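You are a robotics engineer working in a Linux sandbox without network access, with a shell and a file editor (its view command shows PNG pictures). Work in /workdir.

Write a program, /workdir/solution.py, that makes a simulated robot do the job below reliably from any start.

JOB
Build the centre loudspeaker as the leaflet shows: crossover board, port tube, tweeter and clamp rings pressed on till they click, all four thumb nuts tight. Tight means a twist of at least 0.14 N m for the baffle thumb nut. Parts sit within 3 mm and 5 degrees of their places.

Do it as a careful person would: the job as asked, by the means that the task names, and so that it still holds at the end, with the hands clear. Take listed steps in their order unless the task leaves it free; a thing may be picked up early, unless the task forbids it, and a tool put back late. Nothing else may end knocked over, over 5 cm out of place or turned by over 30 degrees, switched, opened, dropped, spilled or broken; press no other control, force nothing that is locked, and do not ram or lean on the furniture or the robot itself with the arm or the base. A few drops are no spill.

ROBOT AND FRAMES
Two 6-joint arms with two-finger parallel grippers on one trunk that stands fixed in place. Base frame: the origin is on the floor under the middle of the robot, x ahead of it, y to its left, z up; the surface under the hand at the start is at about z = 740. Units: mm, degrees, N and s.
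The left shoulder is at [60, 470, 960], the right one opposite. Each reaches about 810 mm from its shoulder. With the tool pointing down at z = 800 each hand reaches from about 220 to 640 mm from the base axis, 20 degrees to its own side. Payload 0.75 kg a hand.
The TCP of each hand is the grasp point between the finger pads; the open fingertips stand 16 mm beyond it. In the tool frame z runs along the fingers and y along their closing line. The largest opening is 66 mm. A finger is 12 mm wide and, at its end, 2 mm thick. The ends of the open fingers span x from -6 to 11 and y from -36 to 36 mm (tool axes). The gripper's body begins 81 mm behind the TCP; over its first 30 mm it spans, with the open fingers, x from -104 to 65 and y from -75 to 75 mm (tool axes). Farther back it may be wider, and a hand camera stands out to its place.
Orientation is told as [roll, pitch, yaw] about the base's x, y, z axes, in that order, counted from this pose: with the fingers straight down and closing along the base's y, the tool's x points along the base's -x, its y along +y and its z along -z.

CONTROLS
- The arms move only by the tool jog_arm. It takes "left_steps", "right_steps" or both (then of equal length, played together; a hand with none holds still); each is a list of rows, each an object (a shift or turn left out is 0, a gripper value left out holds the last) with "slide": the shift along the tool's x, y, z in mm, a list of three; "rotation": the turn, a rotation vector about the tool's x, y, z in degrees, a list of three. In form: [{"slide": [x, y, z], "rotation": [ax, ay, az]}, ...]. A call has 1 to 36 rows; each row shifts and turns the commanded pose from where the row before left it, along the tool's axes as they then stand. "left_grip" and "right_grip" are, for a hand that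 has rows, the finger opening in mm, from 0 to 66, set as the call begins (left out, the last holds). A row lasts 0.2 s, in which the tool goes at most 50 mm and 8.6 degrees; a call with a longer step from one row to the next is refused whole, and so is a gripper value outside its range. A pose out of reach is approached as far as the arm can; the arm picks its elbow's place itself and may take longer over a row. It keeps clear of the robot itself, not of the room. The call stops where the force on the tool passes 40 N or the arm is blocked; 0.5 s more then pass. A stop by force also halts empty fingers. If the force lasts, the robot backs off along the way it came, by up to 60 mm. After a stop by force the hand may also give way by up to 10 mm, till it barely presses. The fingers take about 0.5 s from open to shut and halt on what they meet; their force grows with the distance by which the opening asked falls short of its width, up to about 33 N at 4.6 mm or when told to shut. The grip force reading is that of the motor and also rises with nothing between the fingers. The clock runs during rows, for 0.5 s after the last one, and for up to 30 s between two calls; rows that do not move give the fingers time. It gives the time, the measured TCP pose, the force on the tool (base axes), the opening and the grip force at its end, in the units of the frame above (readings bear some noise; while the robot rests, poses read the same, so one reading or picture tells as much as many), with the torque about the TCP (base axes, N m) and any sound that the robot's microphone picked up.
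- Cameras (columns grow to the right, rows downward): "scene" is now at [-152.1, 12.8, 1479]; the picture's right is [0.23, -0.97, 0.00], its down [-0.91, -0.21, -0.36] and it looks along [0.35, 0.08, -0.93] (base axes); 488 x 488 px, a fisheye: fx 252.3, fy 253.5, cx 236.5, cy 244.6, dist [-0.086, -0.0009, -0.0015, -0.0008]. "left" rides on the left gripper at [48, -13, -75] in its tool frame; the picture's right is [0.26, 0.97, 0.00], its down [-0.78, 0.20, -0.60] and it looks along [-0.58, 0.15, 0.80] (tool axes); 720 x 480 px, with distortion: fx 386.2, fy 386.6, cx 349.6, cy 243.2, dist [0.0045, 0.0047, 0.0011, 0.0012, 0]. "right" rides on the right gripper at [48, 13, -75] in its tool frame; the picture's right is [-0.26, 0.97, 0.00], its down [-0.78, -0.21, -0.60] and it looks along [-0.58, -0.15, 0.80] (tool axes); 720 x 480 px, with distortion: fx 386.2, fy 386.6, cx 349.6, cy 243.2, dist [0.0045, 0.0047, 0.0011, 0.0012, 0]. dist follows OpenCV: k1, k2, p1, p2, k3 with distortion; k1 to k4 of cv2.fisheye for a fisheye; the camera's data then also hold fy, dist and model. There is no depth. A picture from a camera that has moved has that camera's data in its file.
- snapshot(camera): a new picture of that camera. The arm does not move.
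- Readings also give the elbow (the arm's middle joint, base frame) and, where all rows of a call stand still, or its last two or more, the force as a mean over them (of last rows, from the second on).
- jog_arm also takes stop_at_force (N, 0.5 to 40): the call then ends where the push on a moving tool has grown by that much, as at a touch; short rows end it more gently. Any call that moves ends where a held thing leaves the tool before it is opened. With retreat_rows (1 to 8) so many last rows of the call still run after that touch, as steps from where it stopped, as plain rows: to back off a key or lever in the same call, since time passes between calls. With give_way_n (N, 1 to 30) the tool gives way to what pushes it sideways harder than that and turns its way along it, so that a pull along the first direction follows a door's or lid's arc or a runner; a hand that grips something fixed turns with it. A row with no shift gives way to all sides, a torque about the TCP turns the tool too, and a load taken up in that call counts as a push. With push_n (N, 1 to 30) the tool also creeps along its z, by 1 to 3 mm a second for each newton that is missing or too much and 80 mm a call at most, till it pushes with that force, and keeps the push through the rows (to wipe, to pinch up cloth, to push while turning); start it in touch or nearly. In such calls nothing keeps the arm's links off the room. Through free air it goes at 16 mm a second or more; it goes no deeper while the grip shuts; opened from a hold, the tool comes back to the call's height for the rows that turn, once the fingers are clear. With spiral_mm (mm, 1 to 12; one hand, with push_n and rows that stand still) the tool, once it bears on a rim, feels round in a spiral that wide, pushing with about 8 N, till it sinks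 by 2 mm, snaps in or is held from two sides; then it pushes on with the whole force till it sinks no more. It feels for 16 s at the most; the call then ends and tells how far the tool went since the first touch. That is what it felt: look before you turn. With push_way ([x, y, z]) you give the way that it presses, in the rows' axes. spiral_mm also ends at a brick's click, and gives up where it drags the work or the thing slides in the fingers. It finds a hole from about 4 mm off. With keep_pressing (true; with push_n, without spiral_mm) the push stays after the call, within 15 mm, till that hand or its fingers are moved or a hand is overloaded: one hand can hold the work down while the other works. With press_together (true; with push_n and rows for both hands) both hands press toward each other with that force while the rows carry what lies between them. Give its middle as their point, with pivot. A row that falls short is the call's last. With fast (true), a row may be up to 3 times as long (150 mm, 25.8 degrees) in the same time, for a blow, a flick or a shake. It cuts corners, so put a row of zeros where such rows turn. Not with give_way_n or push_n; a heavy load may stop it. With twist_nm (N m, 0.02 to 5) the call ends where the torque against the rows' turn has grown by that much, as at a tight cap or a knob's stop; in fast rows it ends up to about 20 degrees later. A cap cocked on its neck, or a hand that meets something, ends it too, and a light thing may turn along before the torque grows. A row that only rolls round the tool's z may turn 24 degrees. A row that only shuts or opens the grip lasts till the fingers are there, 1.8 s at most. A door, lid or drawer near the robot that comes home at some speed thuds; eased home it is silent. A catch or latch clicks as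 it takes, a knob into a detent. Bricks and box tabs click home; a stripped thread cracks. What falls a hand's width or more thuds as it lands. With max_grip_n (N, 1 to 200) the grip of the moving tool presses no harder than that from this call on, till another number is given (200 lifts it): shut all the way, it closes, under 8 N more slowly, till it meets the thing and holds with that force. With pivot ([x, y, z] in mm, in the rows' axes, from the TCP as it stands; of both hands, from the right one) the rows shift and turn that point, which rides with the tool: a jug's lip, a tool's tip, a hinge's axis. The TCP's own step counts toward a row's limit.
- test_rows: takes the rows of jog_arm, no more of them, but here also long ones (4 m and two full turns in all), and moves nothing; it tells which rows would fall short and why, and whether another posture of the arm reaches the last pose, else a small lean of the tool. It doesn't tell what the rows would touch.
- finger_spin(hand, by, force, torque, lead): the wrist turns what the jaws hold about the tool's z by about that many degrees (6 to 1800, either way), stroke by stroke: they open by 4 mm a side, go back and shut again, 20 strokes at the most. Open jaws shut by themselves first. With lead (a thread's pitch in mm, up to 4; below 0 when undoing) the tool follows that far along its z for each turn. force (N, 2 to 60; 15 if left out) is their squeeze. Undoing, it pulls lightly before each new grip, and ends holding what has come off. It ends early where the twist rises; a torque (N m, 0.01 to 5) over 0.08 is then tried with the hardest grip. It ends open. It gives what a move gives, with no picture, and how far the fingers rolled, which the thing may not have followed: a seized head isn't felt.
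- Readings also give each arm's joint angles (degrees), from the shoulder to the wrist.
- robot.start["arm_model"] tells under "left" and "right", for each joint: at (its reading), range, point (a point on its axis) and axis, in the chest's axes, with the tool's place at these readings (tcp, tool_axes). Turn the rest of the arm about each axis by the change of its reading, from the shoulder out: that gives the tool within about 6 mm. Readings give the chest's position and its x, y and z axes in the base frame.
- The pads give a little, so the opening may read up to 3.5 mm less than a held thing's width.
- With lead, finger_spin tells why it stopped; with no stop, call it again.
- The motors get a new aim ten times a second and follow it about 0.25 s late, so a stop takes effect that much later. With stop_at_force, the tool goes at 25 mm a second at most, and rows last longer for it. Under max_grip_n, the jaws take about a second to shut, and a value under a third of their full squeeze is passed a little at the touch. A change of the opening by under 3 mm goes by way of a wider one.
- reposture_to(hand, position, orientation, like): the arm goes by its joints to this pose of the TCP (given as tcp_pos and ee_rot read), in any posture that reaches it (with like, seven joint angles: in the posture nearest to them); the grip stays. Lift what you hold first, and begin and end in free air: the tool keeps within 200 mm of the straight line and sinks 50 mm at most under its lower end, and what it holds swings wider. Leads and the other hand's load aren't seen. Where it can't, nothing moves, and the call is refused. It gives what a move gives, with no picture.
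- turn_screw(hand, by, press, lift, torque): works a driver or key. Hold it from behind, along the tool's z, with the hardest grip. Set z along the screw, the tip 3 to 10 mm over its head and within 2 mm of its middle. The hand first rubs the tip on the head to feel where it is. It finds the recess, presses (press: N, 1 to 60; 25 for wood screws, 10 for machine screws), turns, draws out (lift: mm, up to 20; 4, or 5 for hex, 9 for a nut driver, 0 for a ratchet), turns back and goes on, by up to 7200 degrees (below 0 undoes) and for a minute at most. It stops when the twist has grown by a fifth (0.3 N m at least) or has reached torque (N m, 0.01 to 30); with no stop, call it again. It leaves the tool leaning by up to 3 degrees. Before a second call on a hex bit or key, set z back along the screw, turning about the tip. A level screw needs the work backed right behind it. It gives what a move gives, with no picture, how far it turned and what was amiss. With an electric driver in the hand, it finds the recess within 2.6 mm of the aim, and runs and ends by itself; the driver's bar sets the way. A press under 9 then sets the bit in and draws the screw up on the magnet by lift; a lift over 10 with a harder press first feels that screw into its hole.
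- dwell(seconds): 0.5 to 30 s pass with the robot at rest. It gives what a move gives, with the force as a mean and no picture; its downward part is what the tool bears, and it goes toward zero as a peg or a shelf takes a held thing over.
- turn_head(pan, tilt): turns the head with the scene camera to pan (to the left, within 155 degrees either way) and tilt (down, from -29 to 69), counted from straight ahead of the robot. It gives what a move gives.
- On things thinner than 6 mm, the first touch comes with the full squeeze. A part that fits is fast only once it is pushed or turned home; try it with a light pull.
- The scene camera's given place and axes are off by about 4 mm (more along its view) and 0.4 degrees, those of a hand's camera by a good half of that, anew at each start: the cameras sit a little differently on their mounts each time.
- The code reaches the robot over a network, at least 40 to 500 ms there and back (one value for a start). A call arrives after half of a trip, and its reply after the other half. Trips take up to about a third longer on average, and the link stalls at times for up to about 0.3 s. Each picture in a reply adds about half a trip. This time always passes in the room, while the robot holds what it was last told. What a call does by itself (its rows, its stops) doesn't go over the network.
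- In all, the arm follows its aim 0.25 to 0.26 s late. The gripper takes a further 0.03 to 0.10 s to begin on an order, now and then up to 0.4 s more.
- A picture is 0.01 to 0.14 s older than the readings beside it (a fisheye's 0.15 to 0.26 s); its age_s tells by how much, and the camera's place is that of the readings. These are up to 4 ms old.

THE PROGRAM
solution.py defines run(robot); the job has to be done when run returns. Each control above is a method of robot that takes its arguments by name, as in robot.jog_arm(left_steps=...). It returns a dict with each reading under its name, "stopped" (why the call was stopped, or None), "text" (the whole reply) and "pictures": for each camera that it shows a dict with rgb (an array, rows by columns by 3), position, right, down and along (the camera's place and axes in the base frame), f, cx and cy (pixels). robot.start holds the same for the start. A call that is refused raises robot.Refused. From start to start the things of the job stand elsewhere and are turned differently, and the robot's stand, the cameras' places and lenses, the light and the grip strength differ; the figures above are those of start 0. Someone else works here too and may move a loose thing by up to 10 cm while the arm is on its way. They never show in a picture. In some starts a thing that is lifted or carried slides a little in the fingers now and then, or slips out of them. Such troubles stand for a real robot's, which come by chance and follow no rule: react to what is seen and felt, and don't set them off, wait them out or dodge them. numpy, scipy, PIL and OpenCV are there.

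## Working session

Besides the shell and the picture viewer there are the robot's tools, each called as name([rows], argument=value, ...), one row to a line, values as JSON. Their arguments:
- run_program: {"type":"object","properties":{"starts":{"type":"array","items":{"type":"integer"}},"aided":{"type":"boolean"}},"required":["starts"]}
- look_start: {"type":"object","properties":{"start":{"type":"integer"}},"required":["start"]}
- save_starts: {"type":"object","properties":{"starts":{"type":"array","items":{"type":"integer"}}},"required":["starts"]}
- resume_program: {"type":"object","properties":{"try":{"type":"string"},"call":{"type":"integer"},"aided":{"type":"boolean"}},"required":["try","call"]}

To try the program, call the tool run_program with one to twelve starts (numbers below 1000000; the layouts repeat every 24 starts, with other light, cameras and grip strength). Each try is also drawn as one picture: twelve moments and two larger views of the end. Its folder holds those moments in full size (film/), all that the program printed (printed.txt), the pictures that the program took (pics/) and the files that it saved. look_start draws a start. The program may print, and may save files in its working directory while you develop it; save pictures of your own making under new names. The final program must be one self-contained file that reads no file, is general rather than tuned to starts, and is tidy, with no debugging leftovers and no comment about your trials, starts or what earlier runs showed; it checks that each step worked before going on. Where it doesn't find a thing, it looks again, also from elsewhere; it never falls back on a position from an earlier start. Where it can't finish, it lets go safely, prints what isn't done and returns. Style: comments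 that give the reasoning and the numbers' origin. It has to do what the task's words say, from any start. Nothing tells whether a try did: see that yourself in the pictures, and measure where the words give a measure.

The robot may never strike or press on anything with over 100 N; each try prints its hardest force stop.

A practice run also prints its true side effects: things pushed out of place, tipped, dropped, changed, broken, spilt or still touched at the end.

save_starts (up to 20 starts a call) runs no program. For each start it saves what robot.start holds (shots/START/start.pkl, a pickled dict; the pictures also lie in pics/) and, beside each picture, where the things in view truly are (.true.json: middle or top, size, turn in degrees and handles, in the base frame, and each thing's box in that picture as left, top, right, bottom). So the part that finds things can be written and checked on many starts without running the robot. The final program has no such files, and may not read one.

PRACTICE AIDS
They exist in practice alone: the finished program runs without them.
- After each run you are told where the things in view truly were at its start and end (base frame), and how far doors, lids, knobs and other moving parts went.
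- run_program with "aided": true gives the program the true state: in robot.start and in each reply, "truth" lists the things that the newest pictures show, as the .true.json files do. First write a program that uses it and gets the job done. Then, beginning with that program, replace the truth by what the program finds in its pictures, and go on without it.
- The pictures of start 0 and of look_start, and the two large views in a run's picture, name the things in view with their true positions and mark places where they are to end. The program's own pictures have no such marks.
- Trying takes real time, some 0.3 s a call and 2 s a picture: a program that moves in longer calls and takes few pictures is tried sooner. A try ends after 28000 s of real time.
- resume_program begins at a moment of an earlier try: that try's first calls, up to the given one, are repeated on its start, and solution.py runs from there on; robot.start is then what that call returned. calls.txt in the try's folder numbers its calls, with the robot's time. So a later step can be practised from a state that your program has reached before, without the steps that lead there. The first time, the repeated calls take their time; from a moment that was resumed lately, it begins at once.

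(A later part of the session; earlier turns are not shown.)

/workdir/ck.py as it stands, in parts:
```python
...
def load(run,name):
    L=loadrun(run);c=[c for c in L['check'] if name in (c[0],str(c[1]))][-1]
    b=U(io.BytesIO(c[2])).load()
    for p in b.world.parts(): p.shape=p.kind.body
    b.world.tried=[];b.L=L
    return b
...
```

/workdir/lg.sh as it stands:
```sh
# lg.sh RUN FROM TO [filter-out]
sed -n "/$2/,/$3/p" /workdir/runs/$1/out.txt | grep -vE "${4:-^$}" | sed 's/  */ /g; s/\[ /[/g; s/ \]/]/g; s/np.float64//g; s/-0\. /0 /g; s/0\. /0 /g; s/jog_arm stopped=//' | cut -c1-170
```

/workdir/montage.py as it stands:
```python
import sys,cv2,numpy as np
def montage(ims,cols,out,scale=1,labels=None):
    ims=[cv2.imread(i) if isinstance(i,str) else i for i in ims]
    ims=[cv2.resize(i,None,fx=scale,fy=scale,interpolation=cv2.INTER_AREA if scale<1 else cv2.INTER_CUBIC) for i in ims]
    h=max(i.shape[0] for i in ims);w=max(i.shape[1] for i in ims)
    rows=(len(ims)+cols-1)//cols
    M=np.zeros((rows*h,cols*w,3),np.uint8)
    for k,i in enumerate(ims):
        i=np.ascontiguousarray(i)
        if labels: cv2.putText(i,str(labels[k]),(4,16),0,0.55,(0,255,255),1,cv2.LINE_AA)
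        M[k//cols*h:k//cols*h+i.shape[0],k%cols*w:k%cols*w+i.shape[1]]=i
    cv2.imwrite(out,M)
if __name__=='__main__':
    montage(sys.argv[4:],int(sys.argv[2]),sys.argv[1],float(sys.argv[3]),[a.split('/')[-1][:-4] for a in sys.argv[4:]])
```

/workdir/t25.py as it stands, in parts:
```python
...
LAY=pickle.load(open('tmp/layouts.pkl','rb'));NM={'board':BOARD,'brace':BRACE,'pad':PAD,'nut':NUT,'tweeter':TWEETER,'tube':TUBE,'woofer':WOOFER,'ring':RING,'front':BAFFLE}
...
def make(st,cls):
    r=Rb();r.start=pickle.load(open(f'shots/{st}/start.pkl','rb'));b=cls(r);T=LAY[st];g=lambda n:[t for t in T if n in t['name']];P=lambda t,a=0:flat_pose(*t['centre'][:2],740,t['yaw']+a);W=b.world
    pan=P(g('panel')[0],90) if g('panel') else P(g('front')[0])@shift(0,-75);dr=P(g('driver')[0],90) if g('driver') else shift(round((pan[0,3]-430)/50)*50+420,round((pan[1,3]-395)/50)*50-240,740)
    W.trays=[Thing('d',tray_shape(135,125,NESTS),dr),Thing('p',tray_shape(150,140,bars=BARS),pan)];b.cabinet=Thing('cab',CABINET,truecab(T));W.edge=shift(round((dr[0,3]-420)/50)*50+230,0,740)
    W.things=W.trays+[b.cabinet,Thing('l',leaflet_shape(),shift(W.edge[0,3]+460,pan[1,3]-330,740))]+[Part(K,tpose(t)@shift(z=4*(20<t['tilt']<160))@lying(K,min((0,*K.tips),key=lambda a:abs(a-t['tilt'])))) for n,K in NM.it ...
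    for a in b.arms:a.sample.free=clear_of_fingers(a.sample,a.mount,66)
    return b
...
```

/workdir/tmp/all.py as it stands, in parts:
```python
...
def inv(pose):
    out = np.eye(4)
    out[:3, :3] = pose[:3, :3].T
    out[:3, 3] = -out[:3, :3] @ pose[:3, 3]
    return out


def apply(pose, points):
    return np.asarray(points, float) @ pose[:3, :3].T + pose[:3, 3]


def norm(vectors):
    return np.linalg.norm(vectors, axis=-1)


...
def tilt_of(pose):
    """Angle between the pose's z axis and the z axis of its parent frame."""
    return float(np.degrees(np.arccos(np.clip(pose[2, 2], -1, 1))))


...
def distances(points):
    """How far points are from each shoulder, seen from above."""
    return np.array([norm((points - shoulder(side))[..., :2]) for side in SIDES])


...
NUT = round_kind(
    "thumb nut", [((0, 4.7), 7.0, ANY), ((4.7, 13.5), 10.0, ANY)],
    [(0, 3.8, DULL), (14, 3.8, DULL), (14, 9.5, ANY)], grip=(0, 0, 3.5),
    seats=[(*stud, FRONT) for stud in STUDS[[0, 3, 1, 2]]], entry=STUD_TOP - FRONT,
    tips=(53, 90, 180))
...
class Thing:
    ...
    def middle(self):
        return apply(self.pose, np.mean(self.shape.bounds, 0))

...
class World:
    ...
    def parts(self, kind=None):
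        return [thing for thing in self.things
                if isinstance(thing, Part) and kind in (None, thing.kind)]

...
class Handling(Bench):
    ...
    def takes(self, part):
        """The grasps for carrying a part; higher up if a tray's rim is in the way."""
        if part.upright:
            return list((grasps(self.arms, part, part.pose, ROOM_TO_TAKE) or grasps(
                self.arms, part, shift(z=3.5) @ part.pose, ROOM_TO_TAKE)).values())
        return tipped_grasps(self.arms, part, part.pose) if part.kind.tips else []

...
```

```bash
cd /workdir && cat src/h_world.py; python3 - <<'E'
import pickle
L=pickle.load(open('/workdir/runs/024_start14/log.pkl','rb'))['log']
for n in range(388,391):
    print(n,L[n][0],{k:(v if not k.endswith('steps') else len(v)) for k,v in L[n][1].items()},L[n][2]['text'][:500].replace('\n',' | '))
E
```

```text
# ----------------------------------------------------------------------------
# What is known to be on the bench, and finding the parts in pictures.
# ----------------------------------------------------------------------------

CELL = 56.0  # the bench is searched in squares of this size


class Trouble(Exception):
    """Something went wrong that another try may put right."""


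class Stuck(Exception):
    """The job cannot go on."""


class Askew(Trouble):
    """A part is in the fingers, but not as it should be."""


class Lost(Trouble):
    """A part is not where it was believed to be."""

    def __init__(self, part, how):
        super().__init__(f"the {part.name} {how}")
        self.part = part


class Thing:
    def __init__(self, name, shape, pose):
        self.name = name
        self.shape = shape
        self.pose = pose
        self.seat = None  # its pose in the cabinet's frame, once it is fitted

    @property
    def middle(self):
        return apply(self.pose, np.mean(self.shape.bounds, 0))

    def distance(self, points, within=40.0):
        """The least distance of the points from the thing, up to a limit."""
        local = apply(inv(self.pose), points)
        low, high = self.shape.bounds
        local = local[((local > low - within) & (local < high + within)).all(1)]
        return min(self.shape.distance(local).min(), within) if len(local) else within

    def outside(self, points):
        """How far points lie outside the box round the thing, seen from above."""
        frame = levelled(self.pose)
        corners = apply(inv(frame) @ self.pose, grid(*zip(*self.shape.bounds)))
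        local = apply(inv(frame), points)
        return np.maximum(corners.min(0) - local, local - corners.max(0))[..., :2].max(-1)


class Part(Thing):
    def __init__(self, kind, pose):
        super().__init__(kind.name, kind.body, pose)
        self.kind = kind
        self.origin = pose  # where it was last taken from

    @property
    def upright(self):
        return tilt_of(self.pose) < 25


class World:
    def __init__(self):
        self.things = []
        self.trays = []
        self.cabinet = None
        self.tried = []  # the tool poses used in the present step
        self.edge = None  # a pose on the bench's front edge, x pointing inward

    def parts(self, kind=None):
        return [thing for thing in self.things
                if isinstance(thing, Part) and kind in (None, thing.kind)]

    def loose(self, kind=None):
        return [part for part in self.parts(kind) if part.seat is None]

    def fitted(self, kind=None):
        return [part for part in self.parts(kind) if part.seat is not None]

    def clearance(self, points, but=(), within=40.0):
        """The least distance of the points from the table and the things."""
        return min([points[:, 2].min() - TABLE, within]
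                   + [thing.distance(points, within) for thing in self.things
                      if thing not in but])

    def from_kerbs(self, points):
        """How far points are from the trays' rims, nests and bars."""
        return np.min([tray.shape.distance(apply(inv(tray.pose), points.reshape(-1, 3)), 1)
                       for tray in self.trays], axis=0).reshape(points.shape[:-1])

    @contextlib.contextmanager
    def supposing(self, more=(), less=()):
        """Plan for a while as if some things were there and others were not."""
        self.things = [thing for thing in self.things if thing not in less] + list(more)
        try:
            yield
        finally:
            self.things = [thing for thing in self.things if thing not in more] + list(less)

    def cover(self, *but):
        """The things that may hide another one, as View takes them."""
        return [(thing.shape, thing.pose) for thing in self.things
                if thing not in but and thing not in self.trays]

    def ground(self, places):
        """The points on which parts would rest at some places."""
        points = np.c_[np.asarray(places)[:, :2], np.full(len(places), TABLE)]
        for tray in self.trays:
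            points[tray.outside(points) < 0, 2] += TRAY_FLOOR
        points[self.cabinet.outside(points) < -4, 2] += FRONT if self.fitted(BAFFLE) else FLOOR
        return points

    def inboard(self, points):
        """How far points lie from the bench's front edge."""
        return apply(inv(self.edge), points)[..., 0]

    def cells(self, centre=(520, -20), radius=640):
        """The squares round a place, by default all that a hand can reach."""
        steps = np.arange(-(radius // CELL), radius // CELL + 1) * CELL
        cells = self.ground(centre[:2] + grid(steps, steps))
        return cells[(norm(cells[:, :2] - centre[:2]) <= radius)
                     & (self.inboard(cells) > -CELL / 2) & (distances(cells).min(0) < 810)]

    def guesses(self, kind, views, cells, tips, by_colour):
        """Likely poses of a kind of part in some cells, the likeliest first."""
        stances = [rz(yaw) @ lying(kind, tip) for tip in tips
                   for yaw in range(0, kind.period or (360 if tip % 180 else 1),
                                    30 if tip else 10)]
        spots = grid(*[span(-CELL / 2, CELL / 2, 3)] * 2)
        cover, found = self.cover(), []
        corners = (cells[:, None] + grid(*[(-CELL * 0.8, 0, CELL * 0.8)] * 2, [kind.top]))
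        details = np.array([view.detail(corners.reshape(-1, 3), cover).reshape(-1, 9)
                            for view in views])
        for cell, detail in zip(cells, (details.mean(2) * (details > 0).mean(2) ** 2).T):
            places = self.ground(cell[:2] + spots)
            steps = np.c_[places - cell, np.zeros((len(spots), 3))]
            looks = 2 * (self.inboard(places) < 0)
            for view in (views[n] for n in np.argsort(-detail)[:6] if detail[n]):
                # Each place is judged in the two best pictures that show it.
                open_to_view = (looks < 2) & view.shows(places + EZ * kind.top * 0.7, cover)
                looks += open_to_view
                for stance in stances * bool(open_to_view.any()):
                    pose, some = shift(*cell) @ stance, steps[open_to_view]
                    if by_colour:
                        some = some[view.painted(
                            apply(pose, kind.face) + some[:, None, :3],
                            kind.paint).mean(1) > 0.55]
                    if len(some):
                        scores = view.rank(kind.shape, pose, some, blur=1.3, most=90,
                                           full=0.025)
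                        found.append((scores.max(), moved(pose, some[scores.argmax()])))
        poses = []
        for _, pose in sorted(found, key=lambda guess: -guess[0]):
            if all(norm(pose[:3, 3] - other[:3, 3]) > 12
                   or abs(tilt_of(pose) - tilt_of(other)) > 10 for other in poses):
                poses.append(pose)
            if len(poses) == (4 + 2 * len(kind.seats)) * len(tips):
                break
        return poses

    def sightings(self, kind, views, cells, tips=(0,), by_colour=True):
        """Fits of what may be parts of a kind, the best first."""
        return sorted((fit_in_all(views, kind.shape, pose, leeway(kind, pose, 2.5),
                                  self.cover())
                       for pose in self.guesses(kind, views, cells, tips, by_colour)),
                      key=lambda fit: -fit.share)

    def brass_spots(self, views, cells):
        """The middles of patches of brass, about a nut's size, in some cells."""
        spots = []
        for view in views:
            mask = np.uint8(brassy(tints(view.rgb) / view.wood) & view.free)
            *_, boxes, centres = cv2.connectedComponentsWithStats(
                cv2.morphologyEx(mask, cv2.MORPH_OPEN, np.ones((3, 3))))
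            for box, centre in zip(boxes[1:], centres[1:]):
                spot = view.on_level(centre, TABLE + FRONT + 7)
                for _ in range(2):
                    spot = view.on_level(centre, self.ground(spot)[0, 2] + 7)
                size = box[2:4] / view.focal * apply(inv(view.camera), spot[0])[2]
                if (size.min() > 12 and size.max() < 45 and norm(cells - spot).min() < 2 * CELL
                        and all(norm(spot[0] - other) > 8 for other in spots)):
                    spots.append(spot[0])
        return spots

    def nuts_at(self, views, spot):
        """For each way a nut can lie, how well it covers the brass at a spot, and its pose.

        A nut has too few edges to tell it from a shadow or a plug by them.
        """
        foot, cover = shift(*self.ground([spot])[0]), self.cover(*self.parts(NUT))
        details = [view.detail(spot + around(9, 0), cover).min() for view in views]
        patches = [BrassPatch(views[n], spot) for n in np.argsort(details)[-3:]
                   if details[n] > 0.6 * max(details)]
        if not any(patch.brass.any() for patch in patches):
            return [(0.0, foot)]

        def in_all(stance):
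            overlaps, poses = zip(*(patch.cover_with(foot @ stance) for patch in patches))
            return np.mean(overlaps), np.average(poses, axis=0, weights=np.add(overlaps, 1e-6))

        return [max((in_all(rz(yaw) @ lying(NUT, tip))
                     for yaw in range(0, 360 if tip % 180 else 1, 10)),
                    key=lambda found: found[0]) for tip in (0, *NUT.tips)]


def brassy(tints):
    """Brass has less blue than wood and more green than orange; glare pales it."""
    green, blue = tints[..., 1], tints[..., 2]
    return (blue < 0.82 + 1.8 * np.maximum(green - 1, 0)) & (green > 0.77) & (green < 1.35)


class BrassPatch:
    """The brass that a picture shows at a spot, on a sheet that faces the camera."""

    def __init__(self, view, spot):
        self.eye, self.ray = view.camera[:3, 3], view.camera[:3, 3] - spot
        across = span(-24, 24, 0.8)
        self.points = spot + grid(across, across) @ rot(swing(EZ, self.ray))[:3, :2].T
        sheet = np.uint8(brassy(view.tints_at(self.points))).reshape(len(across), -1)
        middle = [outline for outline in cv2.findContours(
            sheet, cv2.RETR_EXTERNAL, cv2.CHAIN_APPROX_NONE)[0]
            if cv2.pointPolygonTest(outline, [len(across) / 2] * 2, True) > -4]
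        self.brass = cv2.drawContours(0 * sheet, middle, -1, 1, cv2.FILLED).ravel() > 0

    def cover_with(self, pose):
        """Slide a nut onto the brass; returns their overlap and the nut's pose."""
        for _ in range(2):
            covered = NUT.body.hides(apply(inv(pose), 2 * self.points - self.eye),
                                     apply(inv(pose), self.eye), 0)
            if not (covered.any() and self.brass.any()):
                return 0.0, pose
            step = self.points[self.brass].mean(0) - self.points[covered].mean(0)
            pose = shift(*step - self.ray * step[2] / self.ray[2]) @ pose
        return (covered & self.brass).sum() / (covered | self.brass).sum(), pose


def lying(kind, tip):
    """The pose of a part that is tipped by an angle and rests on the origin."""
    middle = apply(ry(tip), EZ * kind.top / 2)
    lowest = apply(ry(tip), kind.body.samples[:, :3])[:, 2].min() if tip else 0
    return shift(-middle[0], 0, -lowest) @ ry(tip)


def leeway(kind, pose, aside, height=0.7, tilt=0.2):
    """How far a part may be from a pose; a round one's own turn is no matter."""
    turns = kind.period or 20 < tilt_of(pose) < 160
    return aside, aside, height, tilt, tilt, 2 * aside if turns else 0.01


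def placed(places, points):
    """Points of a thing for many of its places (x, y, yaw) at once."""
    points = np.asarray(points, float)
    flat = (places[:, :1] + 1j * places[:, 1:2] + np.exp(1j * np.radians(places[:, 2:]))
            * (points[:, 0] + 1j * points[:, 1]))
    return np.stack([flat.real, flat.imag, np.full(flat.shape, TABLE)], -1)


def place_of(pose):
    return np.array([*pose[:2, 3], heading(pose[:, 0])])


def pose_of(place):
    return flat_pose(*place[:2], TABLE, place[2])


388 jog_arm {'left_steps': 1} time: 695.9 | left_tcp_pos: [428.5, 376.1, 771.5] | left_ee_rot: [0.0, 1.7, 89.7] | left_force: [1.8, -1.2, 5.3] | left_moment: [0.05, 0.39, 0.06] | left_finger_gap: 44.9 | left_gripper_force: 0.0 | left_joint angles: [13.4, 26.5, 0.0, 113.7, 2.7, 39.4, 100.9] | left_elbow: [241.8, 425.1, 1202.8] | right_tcp_pos: [302.2, -539.0, 1045.1] | right_ee_rot: [-0.3, -1.8, -2.3] | right_force: [5.3, -1.4, -0.8] | right_moment: [-0.07, -0.11, -0.06] | right_finger_gap: 65.9 | right_gripper_force: 0.1 | right_joint angles: [-16.0, -21
389 jog_arm {'left_grip': 0.0, 'left_steps': 1} time: 696.9 | left_tcp_pos: [429.0, 376.1, 771.1] | left_ee_rot: [-0.1, 1.7, 89.7] | left_force: [3.9, -1.3, 9.3] | left_mean force: [3.36, -0.75, 6.81] | left_moment: [0.05, 0.6, 0.02] | left_finger_gap: 20.8 | left_gripper_force: 29.4 | left_joint angles: [13.4, 26.6, 0.0, 113.8, 2.7, 39.2, 100.9] | left_elbow: [241.8, 425.1, 1202.8] | right_tcp_pos: [302.2, -539.0, 1045.1] | right_ee_rot: [-0.3, -1.8, -2.3] | right_force: [6.5, -1.6, -0.5] | right_mean force: [5.6, -1.23, -0.22] | right_moment: [-0.08, -0.11, -0.04] | rig
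390 jog_arm {'left_steps': 6} time: 698.8 | left_tcp_pos: [428.8, 375.1, 806.5] | left_ee_rot: [-0.6, 1.7, 89.6] | left_force: [-2.3, 1.1, -6.6] | left_moment: [-0.1, -0.36, 0.01] | left_finger_gap: 0.0 | left_gripper_force: 22.4 | left_joint angles: [13.6, 21.4, 0.0, 113.4, 2.2, 44.2, 101.6] | left_elbow: [219.5, 430.5, 1218.9] | right_tcp_pos: [302.0, -538.9, 1045.2] | right_ee_rot: [-0.3, -1.9, -2.3] | right_force: [4.2, -2.2, -0.8] | right_moment: [-0.05, -0.1, 0.03] | right_finger_gap: 65.9 | right_gripper_force: 0.1 | right_joint angles: [-16.0, -2
```

```bash
cd /workdir && cat > t53.py <<'E'
import pickle,glob,re,numpy as np
for d in sorted(glob.glob('runs/0[12]*_start*')):
    try: t=open(d+'/out.txt').read();
    except: continue
    ms=list(re.finditer(r'the ([a-z ]+) slipped out of the fingers.\n  at (\d+)',t))
    npick=t.count('  pick ')
    if not ms: continue
    L=pickle.load(open(d+'/log.pkl','rb'))['log']
    for m in ms:
        n=int(m[2]);side='left' if 'left_steps' in L[n][1] else 'right'
        g=max(k for k in range(n) if L[k][1].get(side+'_grip')==0)
        print(d[5:],m[1],'pick#',t[:m.start()].count('  pick '),'of',npick,'calls after grip',n-g,'rise',round(L[n][2][side+'_tcp_pos'][2]-L[g][2][side+'_tcp_pos'][2]),'moved',round(np.linalg.norm(np.subtract(L[n][2][side+'_tcp_pos'],L[g][2][side+'_tcp_pos'])[:2])),'dt',round(L[n][2]['time']-L[g][2]['time'],1),L[n][2].get('heard'),str(L[n][2]['stopped'])[:60])
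E
python3 t53.py; grep -c "  pick " runs/02*/out.txt | awk -F: '{s+=$2} END{print s,NR}'
```

```text
021_start4 woofer pick# 17 of 23 calls after grip 1 rise 35 moved 1 dt 2.5 None stopped in row 6 (left hand): the held thing left the tool; 
023_start18 thumb nut pick# 17 of 21 calls after grip 1 rise 37 moved 1 dt 1.8 None None
024_start14 baffle pick# 9 of 9 calls after grip 1 rise 35 moved 1 dt 1.9 None None
024_start5 tweeter pick# 17 of 25 calls after grip 1 rise 36 moved 0 dt 2.6 None stopped in row 6 (left hand): the held thing left the tool; 
454 27
```

```bash
cd /workdir && grep -h "twists" runs/024_*/out.txt | sed 's/  */ /g; s/0\.//g' | cut -c1-130; grep -h "  touch" runs/024_*/out.txt | sed 's/  */ /g; s/\[ /[/g' | cut -d']' -f1 | awk '{printf "%s ", $NF}'
```

```text
 twists [08 12 2 22 2 21 1 01 11 2 23 17 06 06 15 27 21 16 11 15 18 23] 18.4 537
 twists [01 05 07 04 04 07] 18.5 654
 twists [14 07 09 17 28 3 ] 18.6 678
 twists [16 22 23 23] 18.7 814
 twists [04 07 02 04 08 02] 18.7 911
 twists [13 27 23 21 05 17 27] 18.8 937
 twists [15 19 28 21 11 06 14 23] 18.7 483
 twists [1 17 19 09 04 21 28 26] 18.3 612
 twists [08 16 19 29 26] 18.4 753
 twists [16 16 23 28] 18.6 863
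 twists [06 14 14 16 14 11 02 09 25 29] 18.7 512
 twists [17 19 13 05 12 25 23] 18.7 622
 twists [  03 02  03 -03] 18.8 751
 twists [ 15 16 23 22 11 1 08 15 21 16 07 05 13 19 11 2 18 09 16 14 -01] 16.3 790
 twists [19 27 21 12 1 17 27] 18.9 815
 twists [11 12 21 22 13 15 04 26 25] 18.5 969
 twists [09 13 22 26 29] 18.6 549
 twists [17 2 27 29] 18.3 658
 twists [09 21 31 3 ] 18.5 788
 twists [07 05 11 1 12 08] 18.6 903
 twists [22 34 36] 18.7 933
 twists [17 22 29 25] 18.6 511
 twists [- -01  01 02 01] 18.6 601
 twists [08 06 18 2 23 24 3 ] 18.8 633
 twists [15 24 29] 18.6 761
 twists [ 02  -01 02 05 01] 18.8 858
 twists [17 23 27] 18.9 966
 twists [-01 -01 04 05 03 -02] 18.6 583
 twists [09 09 18 24 3 ] 18.4 605
 twists [07 07 17 28 16 08 11 28] 18.6 735
 twists [ 08 06  03 -01 05] 18.8 841
 twists [1 15 23 22 26 23] 18.9 865
 twists [04 12 19 13 08 18 27 37] 18.7 1023
 twists [ 04 -01 -01 07 09 16 15 1 07 04 16 09 09 04 06 14 1 12 02 16 18 16 14 09 12 24 18] 18.7 551
 twists [15 13 02 06 17 13 08 02 1 2 09 07 02 08 16 1 09  21 25 17 16 26] 18.1 607
 twists [04 11 07 02 01 01] 18.7 727
 twists [06 18 18 18 09 08 15 26 17 12 12 18 28] 18.6 756
 twists [ 06 09 09 03 04 14 2 13 08  13 17 09 08 -01 19 12 -02 04 1 01 09] 16.2 995
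 twists [11 24 26] 18.5 1015
 twists [02 07 07 01 02 05] 18.5 1168
 twists [ 05 12 18 17 16 09 07 1 18 11 07 02 12 17 14 08 05 16 17 16 02 12 16 -01 03 04] 16.2 1208
 twists [ 15 12 11 19 18 19 13 07 17 17 12 03 13 19 14 08 02 18 22 13 15 14 -03 08] 16.6 1252
 twists [15 11 04 14 23 15 11 12 2 27] 18.6 1280
-0.2 -0. 0.2 -0.9 -0.7 -0.6 -0.6 0.6 -1.1 -0.1 0.2 -1.1 -0.6 0.3 0.1 0.3 -0.5 -0.2 -0.2 -0.5 -0.4 1.5 -0.4 -0.4 0.1 -0.5 0.5 0.1 -0.3 -0.3 0.4 -0.4 -0.6 0. -0.6 0.2 -0.7 -0.1 -0.5 0.4 -0.6 -0.5 
```

```bash
cd /workdir && for x in "3 871" "13 917" "8 565"; do set -- $x; echo "## $1"; grep -n -B9 -A7 "^  at $2" runs/024_start$1/out.txt | sed 's/  */ /g; s/^[0-9]*[-:]//' | cut -c1-130; done
```

```text
## 3
 nut 0.86 112 0.0 [-0.4 0.5 0.3] 848
 twists [ 0.02 0. -0.01 0.02 0.05 0.01] 18.8 858
 cab 0.47 9 [-0.7 -0.8 -0.1 -0.2]
 cab 0.47 9 [-0.6 -0.9 -0.1 -0.3]
 nut 0.93 121 0.4 [-1. -0.1 -0.1] 863
 [868] jog_arm stopped=stopped in row 6 (right hand): the held thing left the tool; the commanded pose is now the measured one hea
 cab 0.10 8 [-3.4 -3.5 -0.1 0.2]
 cab 0.55 58 [-15.1 -1.5 0.2 -3.9]
Trying again: the cabinet is no longer where it stood.
 at 871
 recheck clamp ring 0.84 309
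 cab 1.00 205 [-0.4 -0.9 -0. 0.1]
 cab 0.94 82 [ 1.6 0.8 0.1 -1.1]
 cab 0.99 198 [-0.2 -0.2 0.1 -0. ]
 cab 0.94 82 [-0.2 1.4 0.5 -0.3]
 cab 1.00 200 [ 0.1 -0. -0.3 0.1]
 cab 0.94 85 [ 0.4 0.2 0.2 -0.1]
## 13
 twists [0.07 0.05 0.11 0.1 0.12 0.08] 18.6 903
 cab 0.35 6 [-0.1 -0.6 -0.6 0. ]
 cab 0.45 9 [-8.9 0.5 -0.6 -0. ]
 nut 0.84 109 0.2 [-0.1 0.1 0.1] 908
 [913] jog_arm stopped=stopped in row 35 (right hand): the torque grew by the amount asked; the commanded pose is now the measured
 cab 0.61 27 [-2.2 -2.3 -0.6 -0. ]
 cab 0.41 30 [-9.8 -1.5 -0.4 -0.2]
 nut 0.85 111 0.0 [-1.8 -2.2 0.1] 917
Trying again: the thumb nut is not between the fingers.
 at 917
 cab 0.33 100 [ 4.9 1.1 -0. 0.8]
 cab 0.97 289 [ 6. 10.8 0. 0.8]
 nut 0.88 114 0.1 [ 0.2 0.1 -0. ] 919
 cab 0.53 9 [-0.4 -0.5 -0.6 -0.1]
 cab 0.53 9 [-0.7 -0.5 -0.6 -0.1]
 nut 0.85 111 0.1 [ 0.1 0.4 -0.1] 923
 [926] jog_arm stopped=stopped in row 3 (right hand): the torque grew by the amount asked; the commanded pose is now the measured 
## 8
 twists [ 0.04 -0.01 -0.01 0.07 0.09 0.16 0.15 0.1 0.07 0.04 0.16 0.09 0.09 0.04 0.06 0.14 0.1 0.12 0.02 0.16 0.18 0.16 0.14 0.09 
 cab 0.72 13 [ 0.8 -0.7 -0.1 -0.4]
 cab 0.72 13 [ 0.6 -0.7 -0. -0.5]
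 nut 0.87 113 0.2 [2.1 0.1 0.1] 557
 [561] jog_arm stopped=stopped in row 16 (left hand): the held thing left the tool; the commanded pose is now the measured one hea
 cab 0.29 21 [-3.1 3.4 -0.1 1.1]
 cab 0.72 63 [-10.1 2.8 0.4 2.6]
 nut 0.82 106 0.0 [-0. 0.4 -0. ] 565
Trying again: the thumb nut is not between the fingers.
 at 565
 cab 0.90 295 [ 0.6 -0.7 -0.4 0.2]
 nut 0.78 101 0.0 [ 0.1 0.5 -0.4] 567
 cab 0.80 16 [-0.5 -0.8 -0. 0.1]
 cab 0.80 16 [-0.5 -0.8 -0. 0.1]
 nut 0.75 97 0.0 [-0.8 -0.3 0.4] 571
 [576] jog_arm stopped=stopped in row 13 (left hand): the held thing left the tool; the commanded pose is now the measured one hea
 cab 0.96 50 [-3.8 1.6 0.2 1.4]
```

```bash
cd /workdir && sh lg.sh 024_start5 "STEP window" "STEP felt" | cut -c1-100 | head -64;  sh lg.sh 024_start13 "STEP window" "STEP felt" "cab" | cut -c1-100 | head -30
```

```text
STEP window brace 216
 watch 0.77 123 [0.3 -0.6 -0.1 0.1] 218
 watch 0.90 148 [-0.5 0.6 0 -0.2] 221
 pick window brace left lean 0 gap 30 miss [0.4 -0.9 1.] 225
 hold 0.36 0.95 76 gap 6.8 [7.1 0.1 5.6 -0.1 7.3 0.] 228
 hold 0.61 0.87 73 gap 6.8 [4.4 0.3 5.2 -0.3 3.9 0.1] 230
 cab 0.87 280 [-0.9 -0.4 -0.3 -0.2]
 hold 0.88 0.88 74 gap 6.8 232
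 cab 0.92 253 [0.1 -0.1 0.3 0.]
 over 4 [0.5 0.2 67.8 0 -0.2 0.]
 lower 58 [-0.8 0.7 60.4 0 0 -0.] [0 -4. 8.] 235
 lower 52 [-2.8 2.1 55.9 -0.1 0.3 -0.3] [0 -5. 10.] 236
 hold 0.24 0.76 64 gap 6.8 [-5.6 0 0 0 -5.2 -0.3] 239
 cab 0.86 250 [1.8 -0.3 0 0.7]
 over 4 [0.6 0 67.1 0.2 -0.2 -0.1]
 lower 58 [-1.8 0.2 60.8 -0.1 0.1 0.2] [1. -1. 6.] 242
 lower 52 [-2.8 1.3 54.3 0 0.2 0.1] [2. -4. 5.] 243
 lower 38 [-2.6 0.8 41.7 -0.1 0.2 0.1] [2. -6. 6.] 244
 hold 0.63 0.63 53 gap 6.8 247
 cab 0.91 265 [1. -0.3 -0.2 0.3]
 over 3 [0 -0.2 67.4 0 0.1 0.1]
 lower 58 [-1.9 1.8 59.7 0.1 0.2 -0.1] [-6. 10 4.] 251
 lower 52 [-4. 1.2 59.3 -0.2 0.5 0.1] [2. -7. 13.] 252
 hold 0.63 0.63 53 gap 6.8 255
 cab 0.92 267 [-0.1 0 0 0.]
 over 3 [0.2 0.2 67.7 0 -0.1 -0.1]
 lower 58 [-1.1 0.4 60 0 0.1 -0.1] [2. -4. 7.] 259
 lower 52 [-4.1 0.5 58.5 -0.2 0.7 -0.3] [2. -8. 13.] 260
 hold 0.57 0.64 53 gap 6.7 [-2.3 0.1 -1. -0.1 -2.5 0.1] 263
 cab 0.90 282 [-0.1 0 0.1 -0.]
 hold 0.59 0.89 74 gap 6.7 [-1.9 3.2 -0.1 -2.9 -4.9 0.7] 265
 cab 0.93 254 [-0.2 -0.2 -0.1 -0.]
 over 4 [0.3 0.4 68.4 0 -0.3 -0.2]
 lower 58 [-1.4 1.3 62.2 0.1 0.1 -0.1] [2. -5. 9.] 268
 hold 0.93 0.93 76 gap 6.7 271
 cab 0.94 238 [0.5 0.3 -0.1 0.]
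 over 3 [0 0.3 67.3 0.2 -0.1 0.1]
 lower 58 [-2.5 3.5 62.6 0.3 0.3 -0.1] [2. -7. 9.] 275
 hold 0.83 0.83 68 gap 6.7 278
 cab 0.95 239 [-0.2 0 0.3 -0.]
 over 4 [0 0.7 67.2 0.2 -0.1 0.1]
 lower 58 [-2.4 2. 62.2 0.1 0.2 -0.] [1. -5. 9.] 281
 hold 0.67 0.97 89 gap 6.7 [-4.5 -0.3 -0.1 0.2 -2.8 -0.3] 284
 cab 0.94 236 [0.3 0 -0.1 -0.]
 over 4 [0.3 0 68.8 0.1 -0.2 0.2]
 lower 58 [-1.5 -0.9 58.1 -0.1 0.2 -0.2] [5. -6. 4.] 287
 lower 52 [-1.7 -1. 54.1 -0.1 0.3 0.1] [2. -1. 4.] 288
 lower 38 [-1.5 -1.2 39.5 -0.4 0.2 0.2] [2. -2. 5.] 289
 lower 23 [-1.8 -1. 25.3 -0.4 0.3 0.] [3. -4. 5.] 290
 lower 8 [-2.4 -0.6 11.6 -0.3 0.3 -0.] [3. -4. 5.] 291
 hold 0.90 0.88 81 gap 6.8 [-0.3 -0.1 -0.2 0 -0.2 -0.] 294
 cab 0.94 279 [-0.2 -0.2 -0.2 -0.]
 hold 0.64 0.88 81 gap 6.8 [-0.7 0 0.5 0 -0.1 -0.1] 296
 cab 0.94 234 [0.1 0.1 0.4 0.2]
 over 3 [-0.2 -0.3 68.9 -0.3 -0.1 0.1]
 lower 58 [-0.1 -0.3 59.9 -0.1 0 0.1] [4. -5. 7.] 300
 lower 52 [-1.9 -0.5 58. -0.1 0.4 0.1] [7. -10 14.] 301
 hold 0.42 0.96 67 gap 6.8 [-1.3 0.4 -1. -0.3 -0.8 0.2] 304
 cab 0.94 229 [0.1 0.1 -0.2 -0.]
 over 3 [0 0.3 68.8 -0.1 0.1 -0.]
 lower 58 [-1.5 0 61.9 0.1 0.2 -0.] [3. -3. 5.] 308
 hold 0.87 0.87 61 gap 6.8 311
 cab 0.95 247 [0 0.1 0 -0.]
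 over 2.5 [0.4 0.4 67.3 -0.1 0 -0.1]
STEP window brace 254
 watch 0.72 116 [0.4 0.3 -0.1 -0.4] 256
 watch 0.88 155 [0 0.3 0.1 0.1] 259
 pick window brace left lean 0 gap 30 miss [0.3 0.3 2.9] 263
 hold 0.65 0.93 79 gap 7.0 [-0.8 -0.1 -0.4 0.2 -0.1 -0.] 266
 hold 0.88 0.92 78 gap 7.0 [-0.1 0.2 0.1 -0.1 -0.1 0.] 268
 hold 0.94 0.94 80 gap 7.0 270
 over 2.5 [-1.3 -0.7 66.6 -0.1 0.3 -0.1]
 lower 58 [1.6 0.8 59.6 0.1 -0.2 0.] [0 0 9.] 276
 lower 52 [2.8 1.1 58.6 0.3 -0.5 0.1] [0 -3. 20.] 277
 hold 0.73 0.73 62 gap 7.0 280
 over 4 [0.2 0.1 69.3 -0.2 0.1 -0.]
 lower 58 [2. 0.6 58.8 0.3 -0.3 -0.2] [3. -2. 8.] 283
 lower 52 [2.4 0.9 58.4 0.4 -0.4 -0.2] [2. -2. 20.] 284
 hold 0.76 0.76 65 gap 7.0 287
 over 3 [0.2 0.4 67.5 0 -0.1 -0.]
 lower 58 [0 0.2 58. -0.1 0.1 -0.1] [0 1. 9.] 291
 lower 52 [0.5 -0.1 56.9 0 0 -0.2] [2. -3. 20.] 292
 hold 0.74 0.74 63 gap 6.8 295
 over 4 [-0.2 -0.3 70.1 -0.1 0.2 -0.]
 lower 58 [2.2 0.8 61.5 -0.2 -0.1 0.2] [-1. -2. 11.] 298
 hold 0.72 0.81 68 gap 6.8 [-1. 0 -0.5 -0.1 -1.2 -0.1] 301
 hold 0.76 0.76 64 gap 6.8 303
 over 4 [0.6 0.3 68.6 0 0.1 0.1]
 lower 58 [1. -0.2 57.5 -0.1 -0.2 -0.] [1. -1. 5.] 306
 lower 52 [0.9 0.1 51.8 -0.1 -0.3 -0.] [2. -3. 5.] 307
 lower 38 [0.8 0.1 37.9 -0.1 -0.3 0.] [2. -3. 6.] 308
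 lower 23 [1.1 0.8 22.9 -0.1 -0.3 0.] [2. -2. 5.] 309
 lower 8 [1.2 -0.3 7.8 -0.1 -0.4 0.1] [1. -3. 5.] 310
 lower -1.5 [1.2 0.4 -1.2 -0.1 -0.3 0.1] [-1. 2. 8.] 311
```

```bash
cd /workdir && cat > t54.py <<'E'
import glob,re,sys
num=lambda s:[float(x) for x in re.findall(r'-?\d+\.?\d*',s)]
for f in sorted(glob.glob(f'runs/{sys.argv[1]}_*/out.txt')):
    for b in open(f).read().split('STEP ')[1:]:
        if not b.startswith(sys.argv[2]): continue
        out=[];L=b.split('\n')
        for i,l in enumerate(L):
            if l.startswith('  pick'): out=[l.split()[3][0]+l.split()[5]] if not any('>' in o for o in out) else out+['REPICK']
            if l.startswith('  over'):
                o=num(l)[1:3];lo=[num(x) for x in L[i+1:i+3] if x.startswith('  lower')][0][1:4]
                h=[num(x.split('[')[1]) for x in L[i+2:i+4] if x.startswith('  hold') and '[' in x]
                out.append('%.1f,%.1f>%.1f,%.1f,%.0f'%(*o,*lo)+(' (%.0f,%.0f)'%tuple(h[0][3:5]) if h else ''))
            if l.startswith('  seen') : s=num(l.split('[')[1])
        print(f[14:-8],' | '.join(out[:4]+(['..']+out[-1:] if len(out)>4 else [])),'seen',s[:2])
E
python3 t54.py 024 "clamp"
```

```text
0 l20 | -0.2,-0.6>1.4,0.4,7 | -0.2,-0.2>-0.2,1.5,7 | -0.5,0.3>-0.2,0.5,6 (1,0) | .. | -0.3,0.0>0.6,0.7,1 seen [0.2, -0.1]
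0 r0 | -0.3,-0.4>-1.4,0.5,6 | 0.2,-0.2>-0.3,0.7,2 seen [-0.3, -0.4]
1 l10 | -0.4,-0.1>-0.0,0.4,2 seen [-0.2, -0.2]
1 r0 | -0.3,-0.2>-1.1,-0.2,8 | 0.5,-0.3>-2.7,-0.1,7 (1,1) | 0.5,0.2>-1.0,1.5,7 (-1,0) | .. | 0.3,-0.3>-0.3,-0.0,0 seen [-0.4, -0.1]
12 r10 | -0.1,0.5>-1.6,1.0,8 | 0.3,-0.2>-1.6,1.6,8 | 0.3,-0.1>-0.9,-0.1,5 (0,4) | .. | -0.4,-0.0>-1.1,0.5,2 seen [-0.0, -0.0]
12 r30 | -0.4,-0.2>-1.6,1.2,7 | 1.8,-2.9>-0.5,-0.6,1 seen [0.1, -0.0]
13 l10 | -0.1,-0.5>0.6,0.3,0 seen [0.4, -0.4]
13 r20 | 0.1,0.0>-3.6,1.1,8 (-0,-2) | -0.1,0.4>-4.2,2.2,8 (-0,-3) | -0.0,-0.4>0.2,-0.4,2 seen [0.3, 0.2]
3 l20 | 0.1,-0.2>0.8,1.6,8 | 0.5,-0.3>1.7,1.4,7 | 0.1,0.0>0.0,1.1,7 | .. | 0.1,0.7>0.2,0.7,1 seen [-0.0, -0.0]
3 r20 | -0.2,-0.2>-1.3,-0.4,7 (-0,-1) | 0.2,0.0>-0.7,-0.3,1 seen [0.6, -0.7]
5 r20 | 0.5,-0.1>3.0,-1.4,8 | -0.7,-0.1>0.6,-0.6,2 seen [0.0, 0.1]
5 l0 | -0.2,-0.2>-1.5,-1.2,6 (-0,6) | -0.2,0.4>-0.1,-0.5,0 seen [0.1, 0.2]
8 l0 | -0.5,-0.2>2.7,2.1,5 (-2,8) | 0.4,0.4>3.0,2.0,4 (-2,6) | -0.3,-0.7>1.2,0.7,5 (-3,0) | .. | -0.3,-0.2>0.5,0.6,0 seen [0.4, -0.3]
8 r0 | -0.4,0.2>-3.7,2.1,6 (0,7) | 0.8,0.6>-2.0,2.0,6 (-0,4) | -0.1,0.6>-0.1,-0.0,-0 seen [0.2, 0.1]
```

```bash
cd /workdir && cat src/j_grasps.py; grep -nA3 -E "^(def|class) |    def " src/d_view.py | grep -E "def |class |\"\"\"" | cut -c1-150
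```

```text
# ----------------------------------------------------------------------------
# Ways to hold a part. Leaning the hand about its closing line adds reach.
# ----------------------------------------------------------------------------

# Beyond about 50 degrees the hand camera or its bracket meets the bench.
LEANS = (0, 10, -10, 20, -20, 30, -30, 38, -38, 44, -44, 50, -50)
# How far the fingers open beyond the part, the room that they then keep from
# other things, and the cost of having to do with so little.
ROOM_TO_TAKE = ((22, 5.0, 0.0), (13, 3.0, 1.5), (9, 1.0, 5.0))
ROOM_TO_LEAVE = ((9, 4.0, 0.0), (6, 2.0, 1.0), (4, 0.5, 3.0))

Grasp = collections.namedtuple("Grasp", "cost arm tool gap")


def leaning(lean, along=0.0):
    """The tool's pose that has its fingertips at the origin, or along beside it."""
    # A leaning finger reaches deepest with one corner, so that is what counts.
    return ry(lean) @ DOWN @ shift(*-TIP - EX * (np.clip(-lean / 8, -3.3, 3.3) + along))


def upright_grasp(kind, yaw, lean):
    """The tool's pose in the frame of a part that stands upright."""
    # Long parts are taken off centre, to bring their near end into view.
    return shift(*kind.grip) @ rz(yaw) @ leaning(lean, -9 * (kind in (BRACE, PAD)))


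def judge(arm, part, tool, rooms, cost):
    """The grasp with the most room that a tool pose allows, if it allows any."""
    for spare, margin, extra in rooms:
        gap = min(part.kind.width + spare, OPEN)
        if arm.world.clearance(arm.points(tool, gap, margin), (part,), 2) <= 0:
            continue
        # Fingers that shut on a tray's rim, being 3 mm too low, swing the tray round.
        shutting = np.vstack([arm.points(tool, opening, margin)
                              for opening in span(part.kind.width, gap, 6)]) - 3 * EZ
        if (arm.world.from_kerbs(shutting[shutting[:, 2] < TABLE + BAR_TOP + 2]) > 1.3).all():
            blind = not arm.preview(tool @ shift(z=-45)).shows(
                apply(tool, [TIP]), arm.world.cover(part))[0]
            # A step that has to be done again is better done in another way.
            repeats = sum(norm(difference(tool, other)) < 25 for other in arm.world.tried)
            return Grasp(cost + extra + 8 * blind + 4 * repeats, arm, tool, gap)
    return None


def grasps(arms, part, pose, rooms, leans=LEANS):
    """For each way to hold an upright part at a pose, the cheapest grasp.

    The ways are keyed so that a part taken by one can be put down by the
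    grasp with the same key at another pose.
    """
    kind, options = part.kind, []
    yaws = (90, 270) if kind.flat_sided else range(0, 360, 15)
    for arm, yaw, lean in itertools.product(arms, yaws, leans):
        tool = pose @ upright_grasp(kind, yaw, lean)
        if arm.reaches(tool):
            key = arm.side, lean, kind.period and yaw % kind.period
            # Leaning toward the camera's side shows the part too much edge on.
            cost = arm.effort(tool) + abs(lean) / 8 + max(-lean, 0) / 10
            options.append((cost, key, arm, tool))
    best = {}
    for cost, key, arm, tool in sorted(options, key=lambda option: option[0]):
        if key not in best or cost < best[key].cost:
            grasp = judge(arm, part, tool, rooms, cost)
            if grasp and (key not in best or grasp.cost < best[key].cost):
                best[key] = grasp
    return best


def tipped_grasps(arms, part, pose):
    """The grasps that close along the axis about which a part has tipped over."""
    middle = apply(pose, EZ * np.mean(part.shape.cones[-1][1]))  # of its widest drum
    middle[2] = max(middle[2], arms[0].world.ground([middle])[0, 2] + 7)
    found = []
    for arm, yaw, lean in itertools.product(arms, (-90, 90), LEANS):
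        tool = (flat_pose(*middle, heading(pose[:, 1]) + yaw) @ ry(lean) @ DOWN
                @ shift(*3 * EZ - TIP))
        if arm.reaches(tool):
            found.append(judge(arm, part, tool, ROOM_TO_TAKE,
                               arm.effort(tool) + (lean / 20) ** 2))
    return [grasp for grasp in found if grasp]


def best_pair(takes, leaves):
    """The cheapest pair of grasps that hold the part in the same way."""
    return min(((takes[key], leaves[key]) for key in takes if key in leaves),
               key=lambda pair: pair[0].cost + pair[1].cost, default=None)


13:class Fit:
14-    """A fitted pose, with what the picture says about it."""
16:    def __init__(self, pose, sureness=np.zeros((6, 6)), count=0, tried=0):
23:    def good(self, share=0.5, count=30):
27:class View:
28-    """One picture, with the pose that its camera is believed to have had."""
30:    def __init__(self, picture, camera=None):
44:    def pixels(self, local):
45-        """Pixels of points given in the camera's frame."""
61:    def project(self, points):
64:    def on_level(self, pixels, z):
65-        """Where the rays through pixels of a hand camera meet a level plane."""
74:    def sees(self, pixels, border=3):
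75-        """Which pixels are in the picture and clear of the fingers."""
80:    def shows(self, points, cover=()):
81-        """Which points are in plain sight; cover holds (shape, pose) pairs."""
89:    def detail(self, points, cover=()):
90-        """Pixels to a level millimetre at points; 0 where they are not seen."""
94:    def tints_at(self, points):
95-        """The tints that points show, as multiples of those of the bench."""
99:    def painted(self, points, paint):
100-        """Which points show tints between the bounds of paint."""
104:    def visible(self, shape, pose, cover=()):
105-        """The edge samples of a shape that are in plain sight."""
109:    def outline(self, rows, pose):
110-        """Pixels of edge samples, and their outward normals in the picture."""
118:    def slopes(self, blur):
119-        """The contrast of each colour along the rows and along the columns."""
125:    def rank(self, shape, pose, steps, about=None, blur=2.0, cover=(), most=250,
127-        """How well a shape's edges lie on the picture's, after each step.
153:    def search(self, shape, pose, steps, about=None, blur=2.0, cover=()):
154-        """The pose after the step that ranks best, and its score."""
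159:    def scan(self, shape, z, xs, ys, yaws):
160-        """The best fit of a large, level thing anywhere in a region."""
167:    def locate(self, shape, pose, spread, cover=(), tries=3):
168-        """Fit a shape that may be too far off for its edges to be matched.
194:    def match(self, pixels, normal, colour, reach):
195-        """Offsets along the normals to the likeliest edges, and their worth."""
218:    def fit(self, shape, pose, spread, cover=(), prior=None,
220-        """Move a shape until its edges lie on those in the picture.
255:def tints(colours):
256-    """Brightness, green over red and blue over red."""
261:def wood_in(views):
262-    """The tints of the bench: it is most of what is both bright and warm."""
268:def fit_in_all(views, shape, pose, spread, cover=(), most=4):
269-    """One pose for a shape from the pictures that show it best."""
270:    def worth(view):
292:def response(slope, colour):
293-    """Strength of colour slopes in the sense that their edges should have."""
298:def covariance(spread):
```

```bash
cd /workdir && cat > t55.py <<'E'
from dev import *
from t25 import make,LAY
b=make(19,Job);b.world.cabinet=b.cabinet
print([ (t['name'],t['centre'],t['yaw'],t['tilt']) for t in LAY[19] if 'nut' in t['name'] or 'tray' in t['name']])
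for p in b.world.parts(NUT):
    print(p.middle.round(),tilt_of(p.pose).round(),apply(inv(b.world.trays[0].pose),p.middle).round(),distances(p.middle).round(),len(b.takes(p)),[(o.name,round(norm(o.middle-p.middle))) for o in b.world.parts() if 0<norm(o.middle-p.middle)<110])
E
OMP_NUM_THREADS=1 python3 t55.py
```

```text
[('baffle thumb nut', [439.0, -340.0, 747.0], -93.0, 0), ('baffle thumb nut', [554.0, -152.0, 753.0], 171.0, 0), ('baffle thumb nut', [283.0, -193.0, 747.0], 161.0, 0), ('baffle thumb nut', [325.0, 99.0, 747.0], -145.0, 0)]Traceback (most recent call last):
  File "/workdir/t55.py", line 6, in <module>
    print(p.middle.round(),tilt_of(p.pose).round(),apply(inv(b.world.trays[0].pose),p.middle).round(),distances(p.middle).round(),len(b.takes(p)),[(o.name,round(norm(o.middle-p.middle))) for o in b.world.parts() if 0<norm(o.middle-p.middle)<110])
                           ^^^^^^^^^^^^^^^^^^^^^
AttributeError: 'float' object has no attribute 'round'
```

```bash
cd /workdir && sed -i 's/tilt_of(p.pose).round()/round(tilt_of(p.pose))/' t55.py && OMP_NUM_THREADS=1 python3 t55.py; sed -n 159,192p src/d_view.py; sed -n 268,290p src/d_view.py
```

```text
[('baffle thumb nut', [439.0, -340.0, 747.0], -93.0, 0), ('baffle thumb nut', [554.0, -152.0, 753.0], 171.0, 0), ('baffle thumb nut', [283.0, -193.0, 747.0], 161.0, 0), ('baffle thumb nut', [325.0, 99.0, 747.0], -145.0, 0)]
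[ 439. -340.  747.] 0 [ -31. -200.    7.] [894. 401.] 12 []
[ 554. -152.  753.] 0 [ 84. -12.  13.] [794. 588.] 0 []
[ 283. -193.  747.] 0 [-187.  -53.    7.] [699. 356.] 15 []
[325.  99. 747.] 0 [-145.  239.    7.] [456. 628.] 20 [('clamp ring', 95)]
    def scan(self, shape, z, xs, ys, yaws):
        """The best fit of a large, level thing anywhere in a region."""
        middle = np.mean(xs), np.mean(ys)
        steps = grid(span(*xs, 10) - middle[0], span(*ys, 10) - middle[1], *[[0]] * 4)
        pose, _ = max((self.search(shape, flat_pose(*middle, z, yaw), steps, blur=1.3)
                       for yaw in span(*yaws, 5)), key=lambda found: found[1])
        return self.locate(shape, pose, (6, 6, 0.1, 0.01, 0.01, 2))

    def locate(self, shape, pose, spread, cover=(), tries=3):
        """Fit a shape that may be too far off for its edges to be matched.

        Poses drawn from its spread are ranked on a blurred picture, then
        ever closer round the best ones on a sharper picture.
        """
        doubt = covariance(spread)
        steps = SCATTER @ np.linalg.cholesky(doubt).T
        points = apply(pose, self.visible(shape, pose, cover)[:, :3])
        points = points[self.sees(self.project(points))]
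        if len(points) < 8:
            return Fit(pose)
        astray = np.mean([norm(self.project(apply(motion(step, pose[:3, 3]), points))
                               - self.project(points)) for step in steps[:30]])
        blur = 4.0 if astray > 15 else 2.0
        scores = self.rank(shape, pose, steps[:int(100 + 8 * astray ** 2)],
                           blur=blur, cover=cover)
        fits = []
        for step in steps[np.argsort(-scores)[:tries]]:
            guess = moved(pose, step)
            for pixels, blur in ((6, 2.0), (2, 1.3)):
                if astray > 1.5 * pixels:
                    guess, _ = self.search(shape, guess, steps[:400] * pixels / astray,
                                           blur=blur, cover=cover)
            fits.append(self.fit(shape, guess, doubt, cover, pose, (5, 3, 3, 2, 2)))
        return max(fits, key=lambda fit: fit.share * fit.count ** 0.3)
def fit_in_all(views, shape, pose, spread, cover=(), most=4):
    """One pose for a shape from the pictures that show it best."""
    def worth(view):
        rows = shape.edges(apply(inv(pose), view.camera[:3, 3]))
        detail = view.detail(apply(pose, rows[::3, :3]), cover)
        return detail.mean() * (detail > 0).mean()

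    ranked = sorted(((worth(view), view) for view in views), key=lambda pair: -pair[0])
    fits = [view.locate(shape, pose, spread, cover, tries=1)
            for value, view in ranked[:most] if value > 0.45 * ranked[0][0]]
    fits = [fit for fit in fits if fit.count]
    if not fits:
        return Fit(pose)
    matrix, pull = np.linalg.inv(covariance(spread)) / 100, np.zeros(6)
    for fit in fits:
        # The cameras' own poses are good to a millimetre and a tenth of a degree.
        weight = fit.share ** 6 * np.linalg.inv(
            np.linalg.inv(fit.sureness + np.linalg.inv(covariance(spread)))
            + covariance((1, 1, 1, 0.1, 0.1, 0.1)))
        matrix, pull = matrix + weight, pull + weight @ difference(fit.pose, pose)
    return Fit(moved(pose, np.linalg.solve(matrix, pull)), matrix,
               sum(fit.count for fit in fits), 8 + sum(fit.tried for fit in fits))
```

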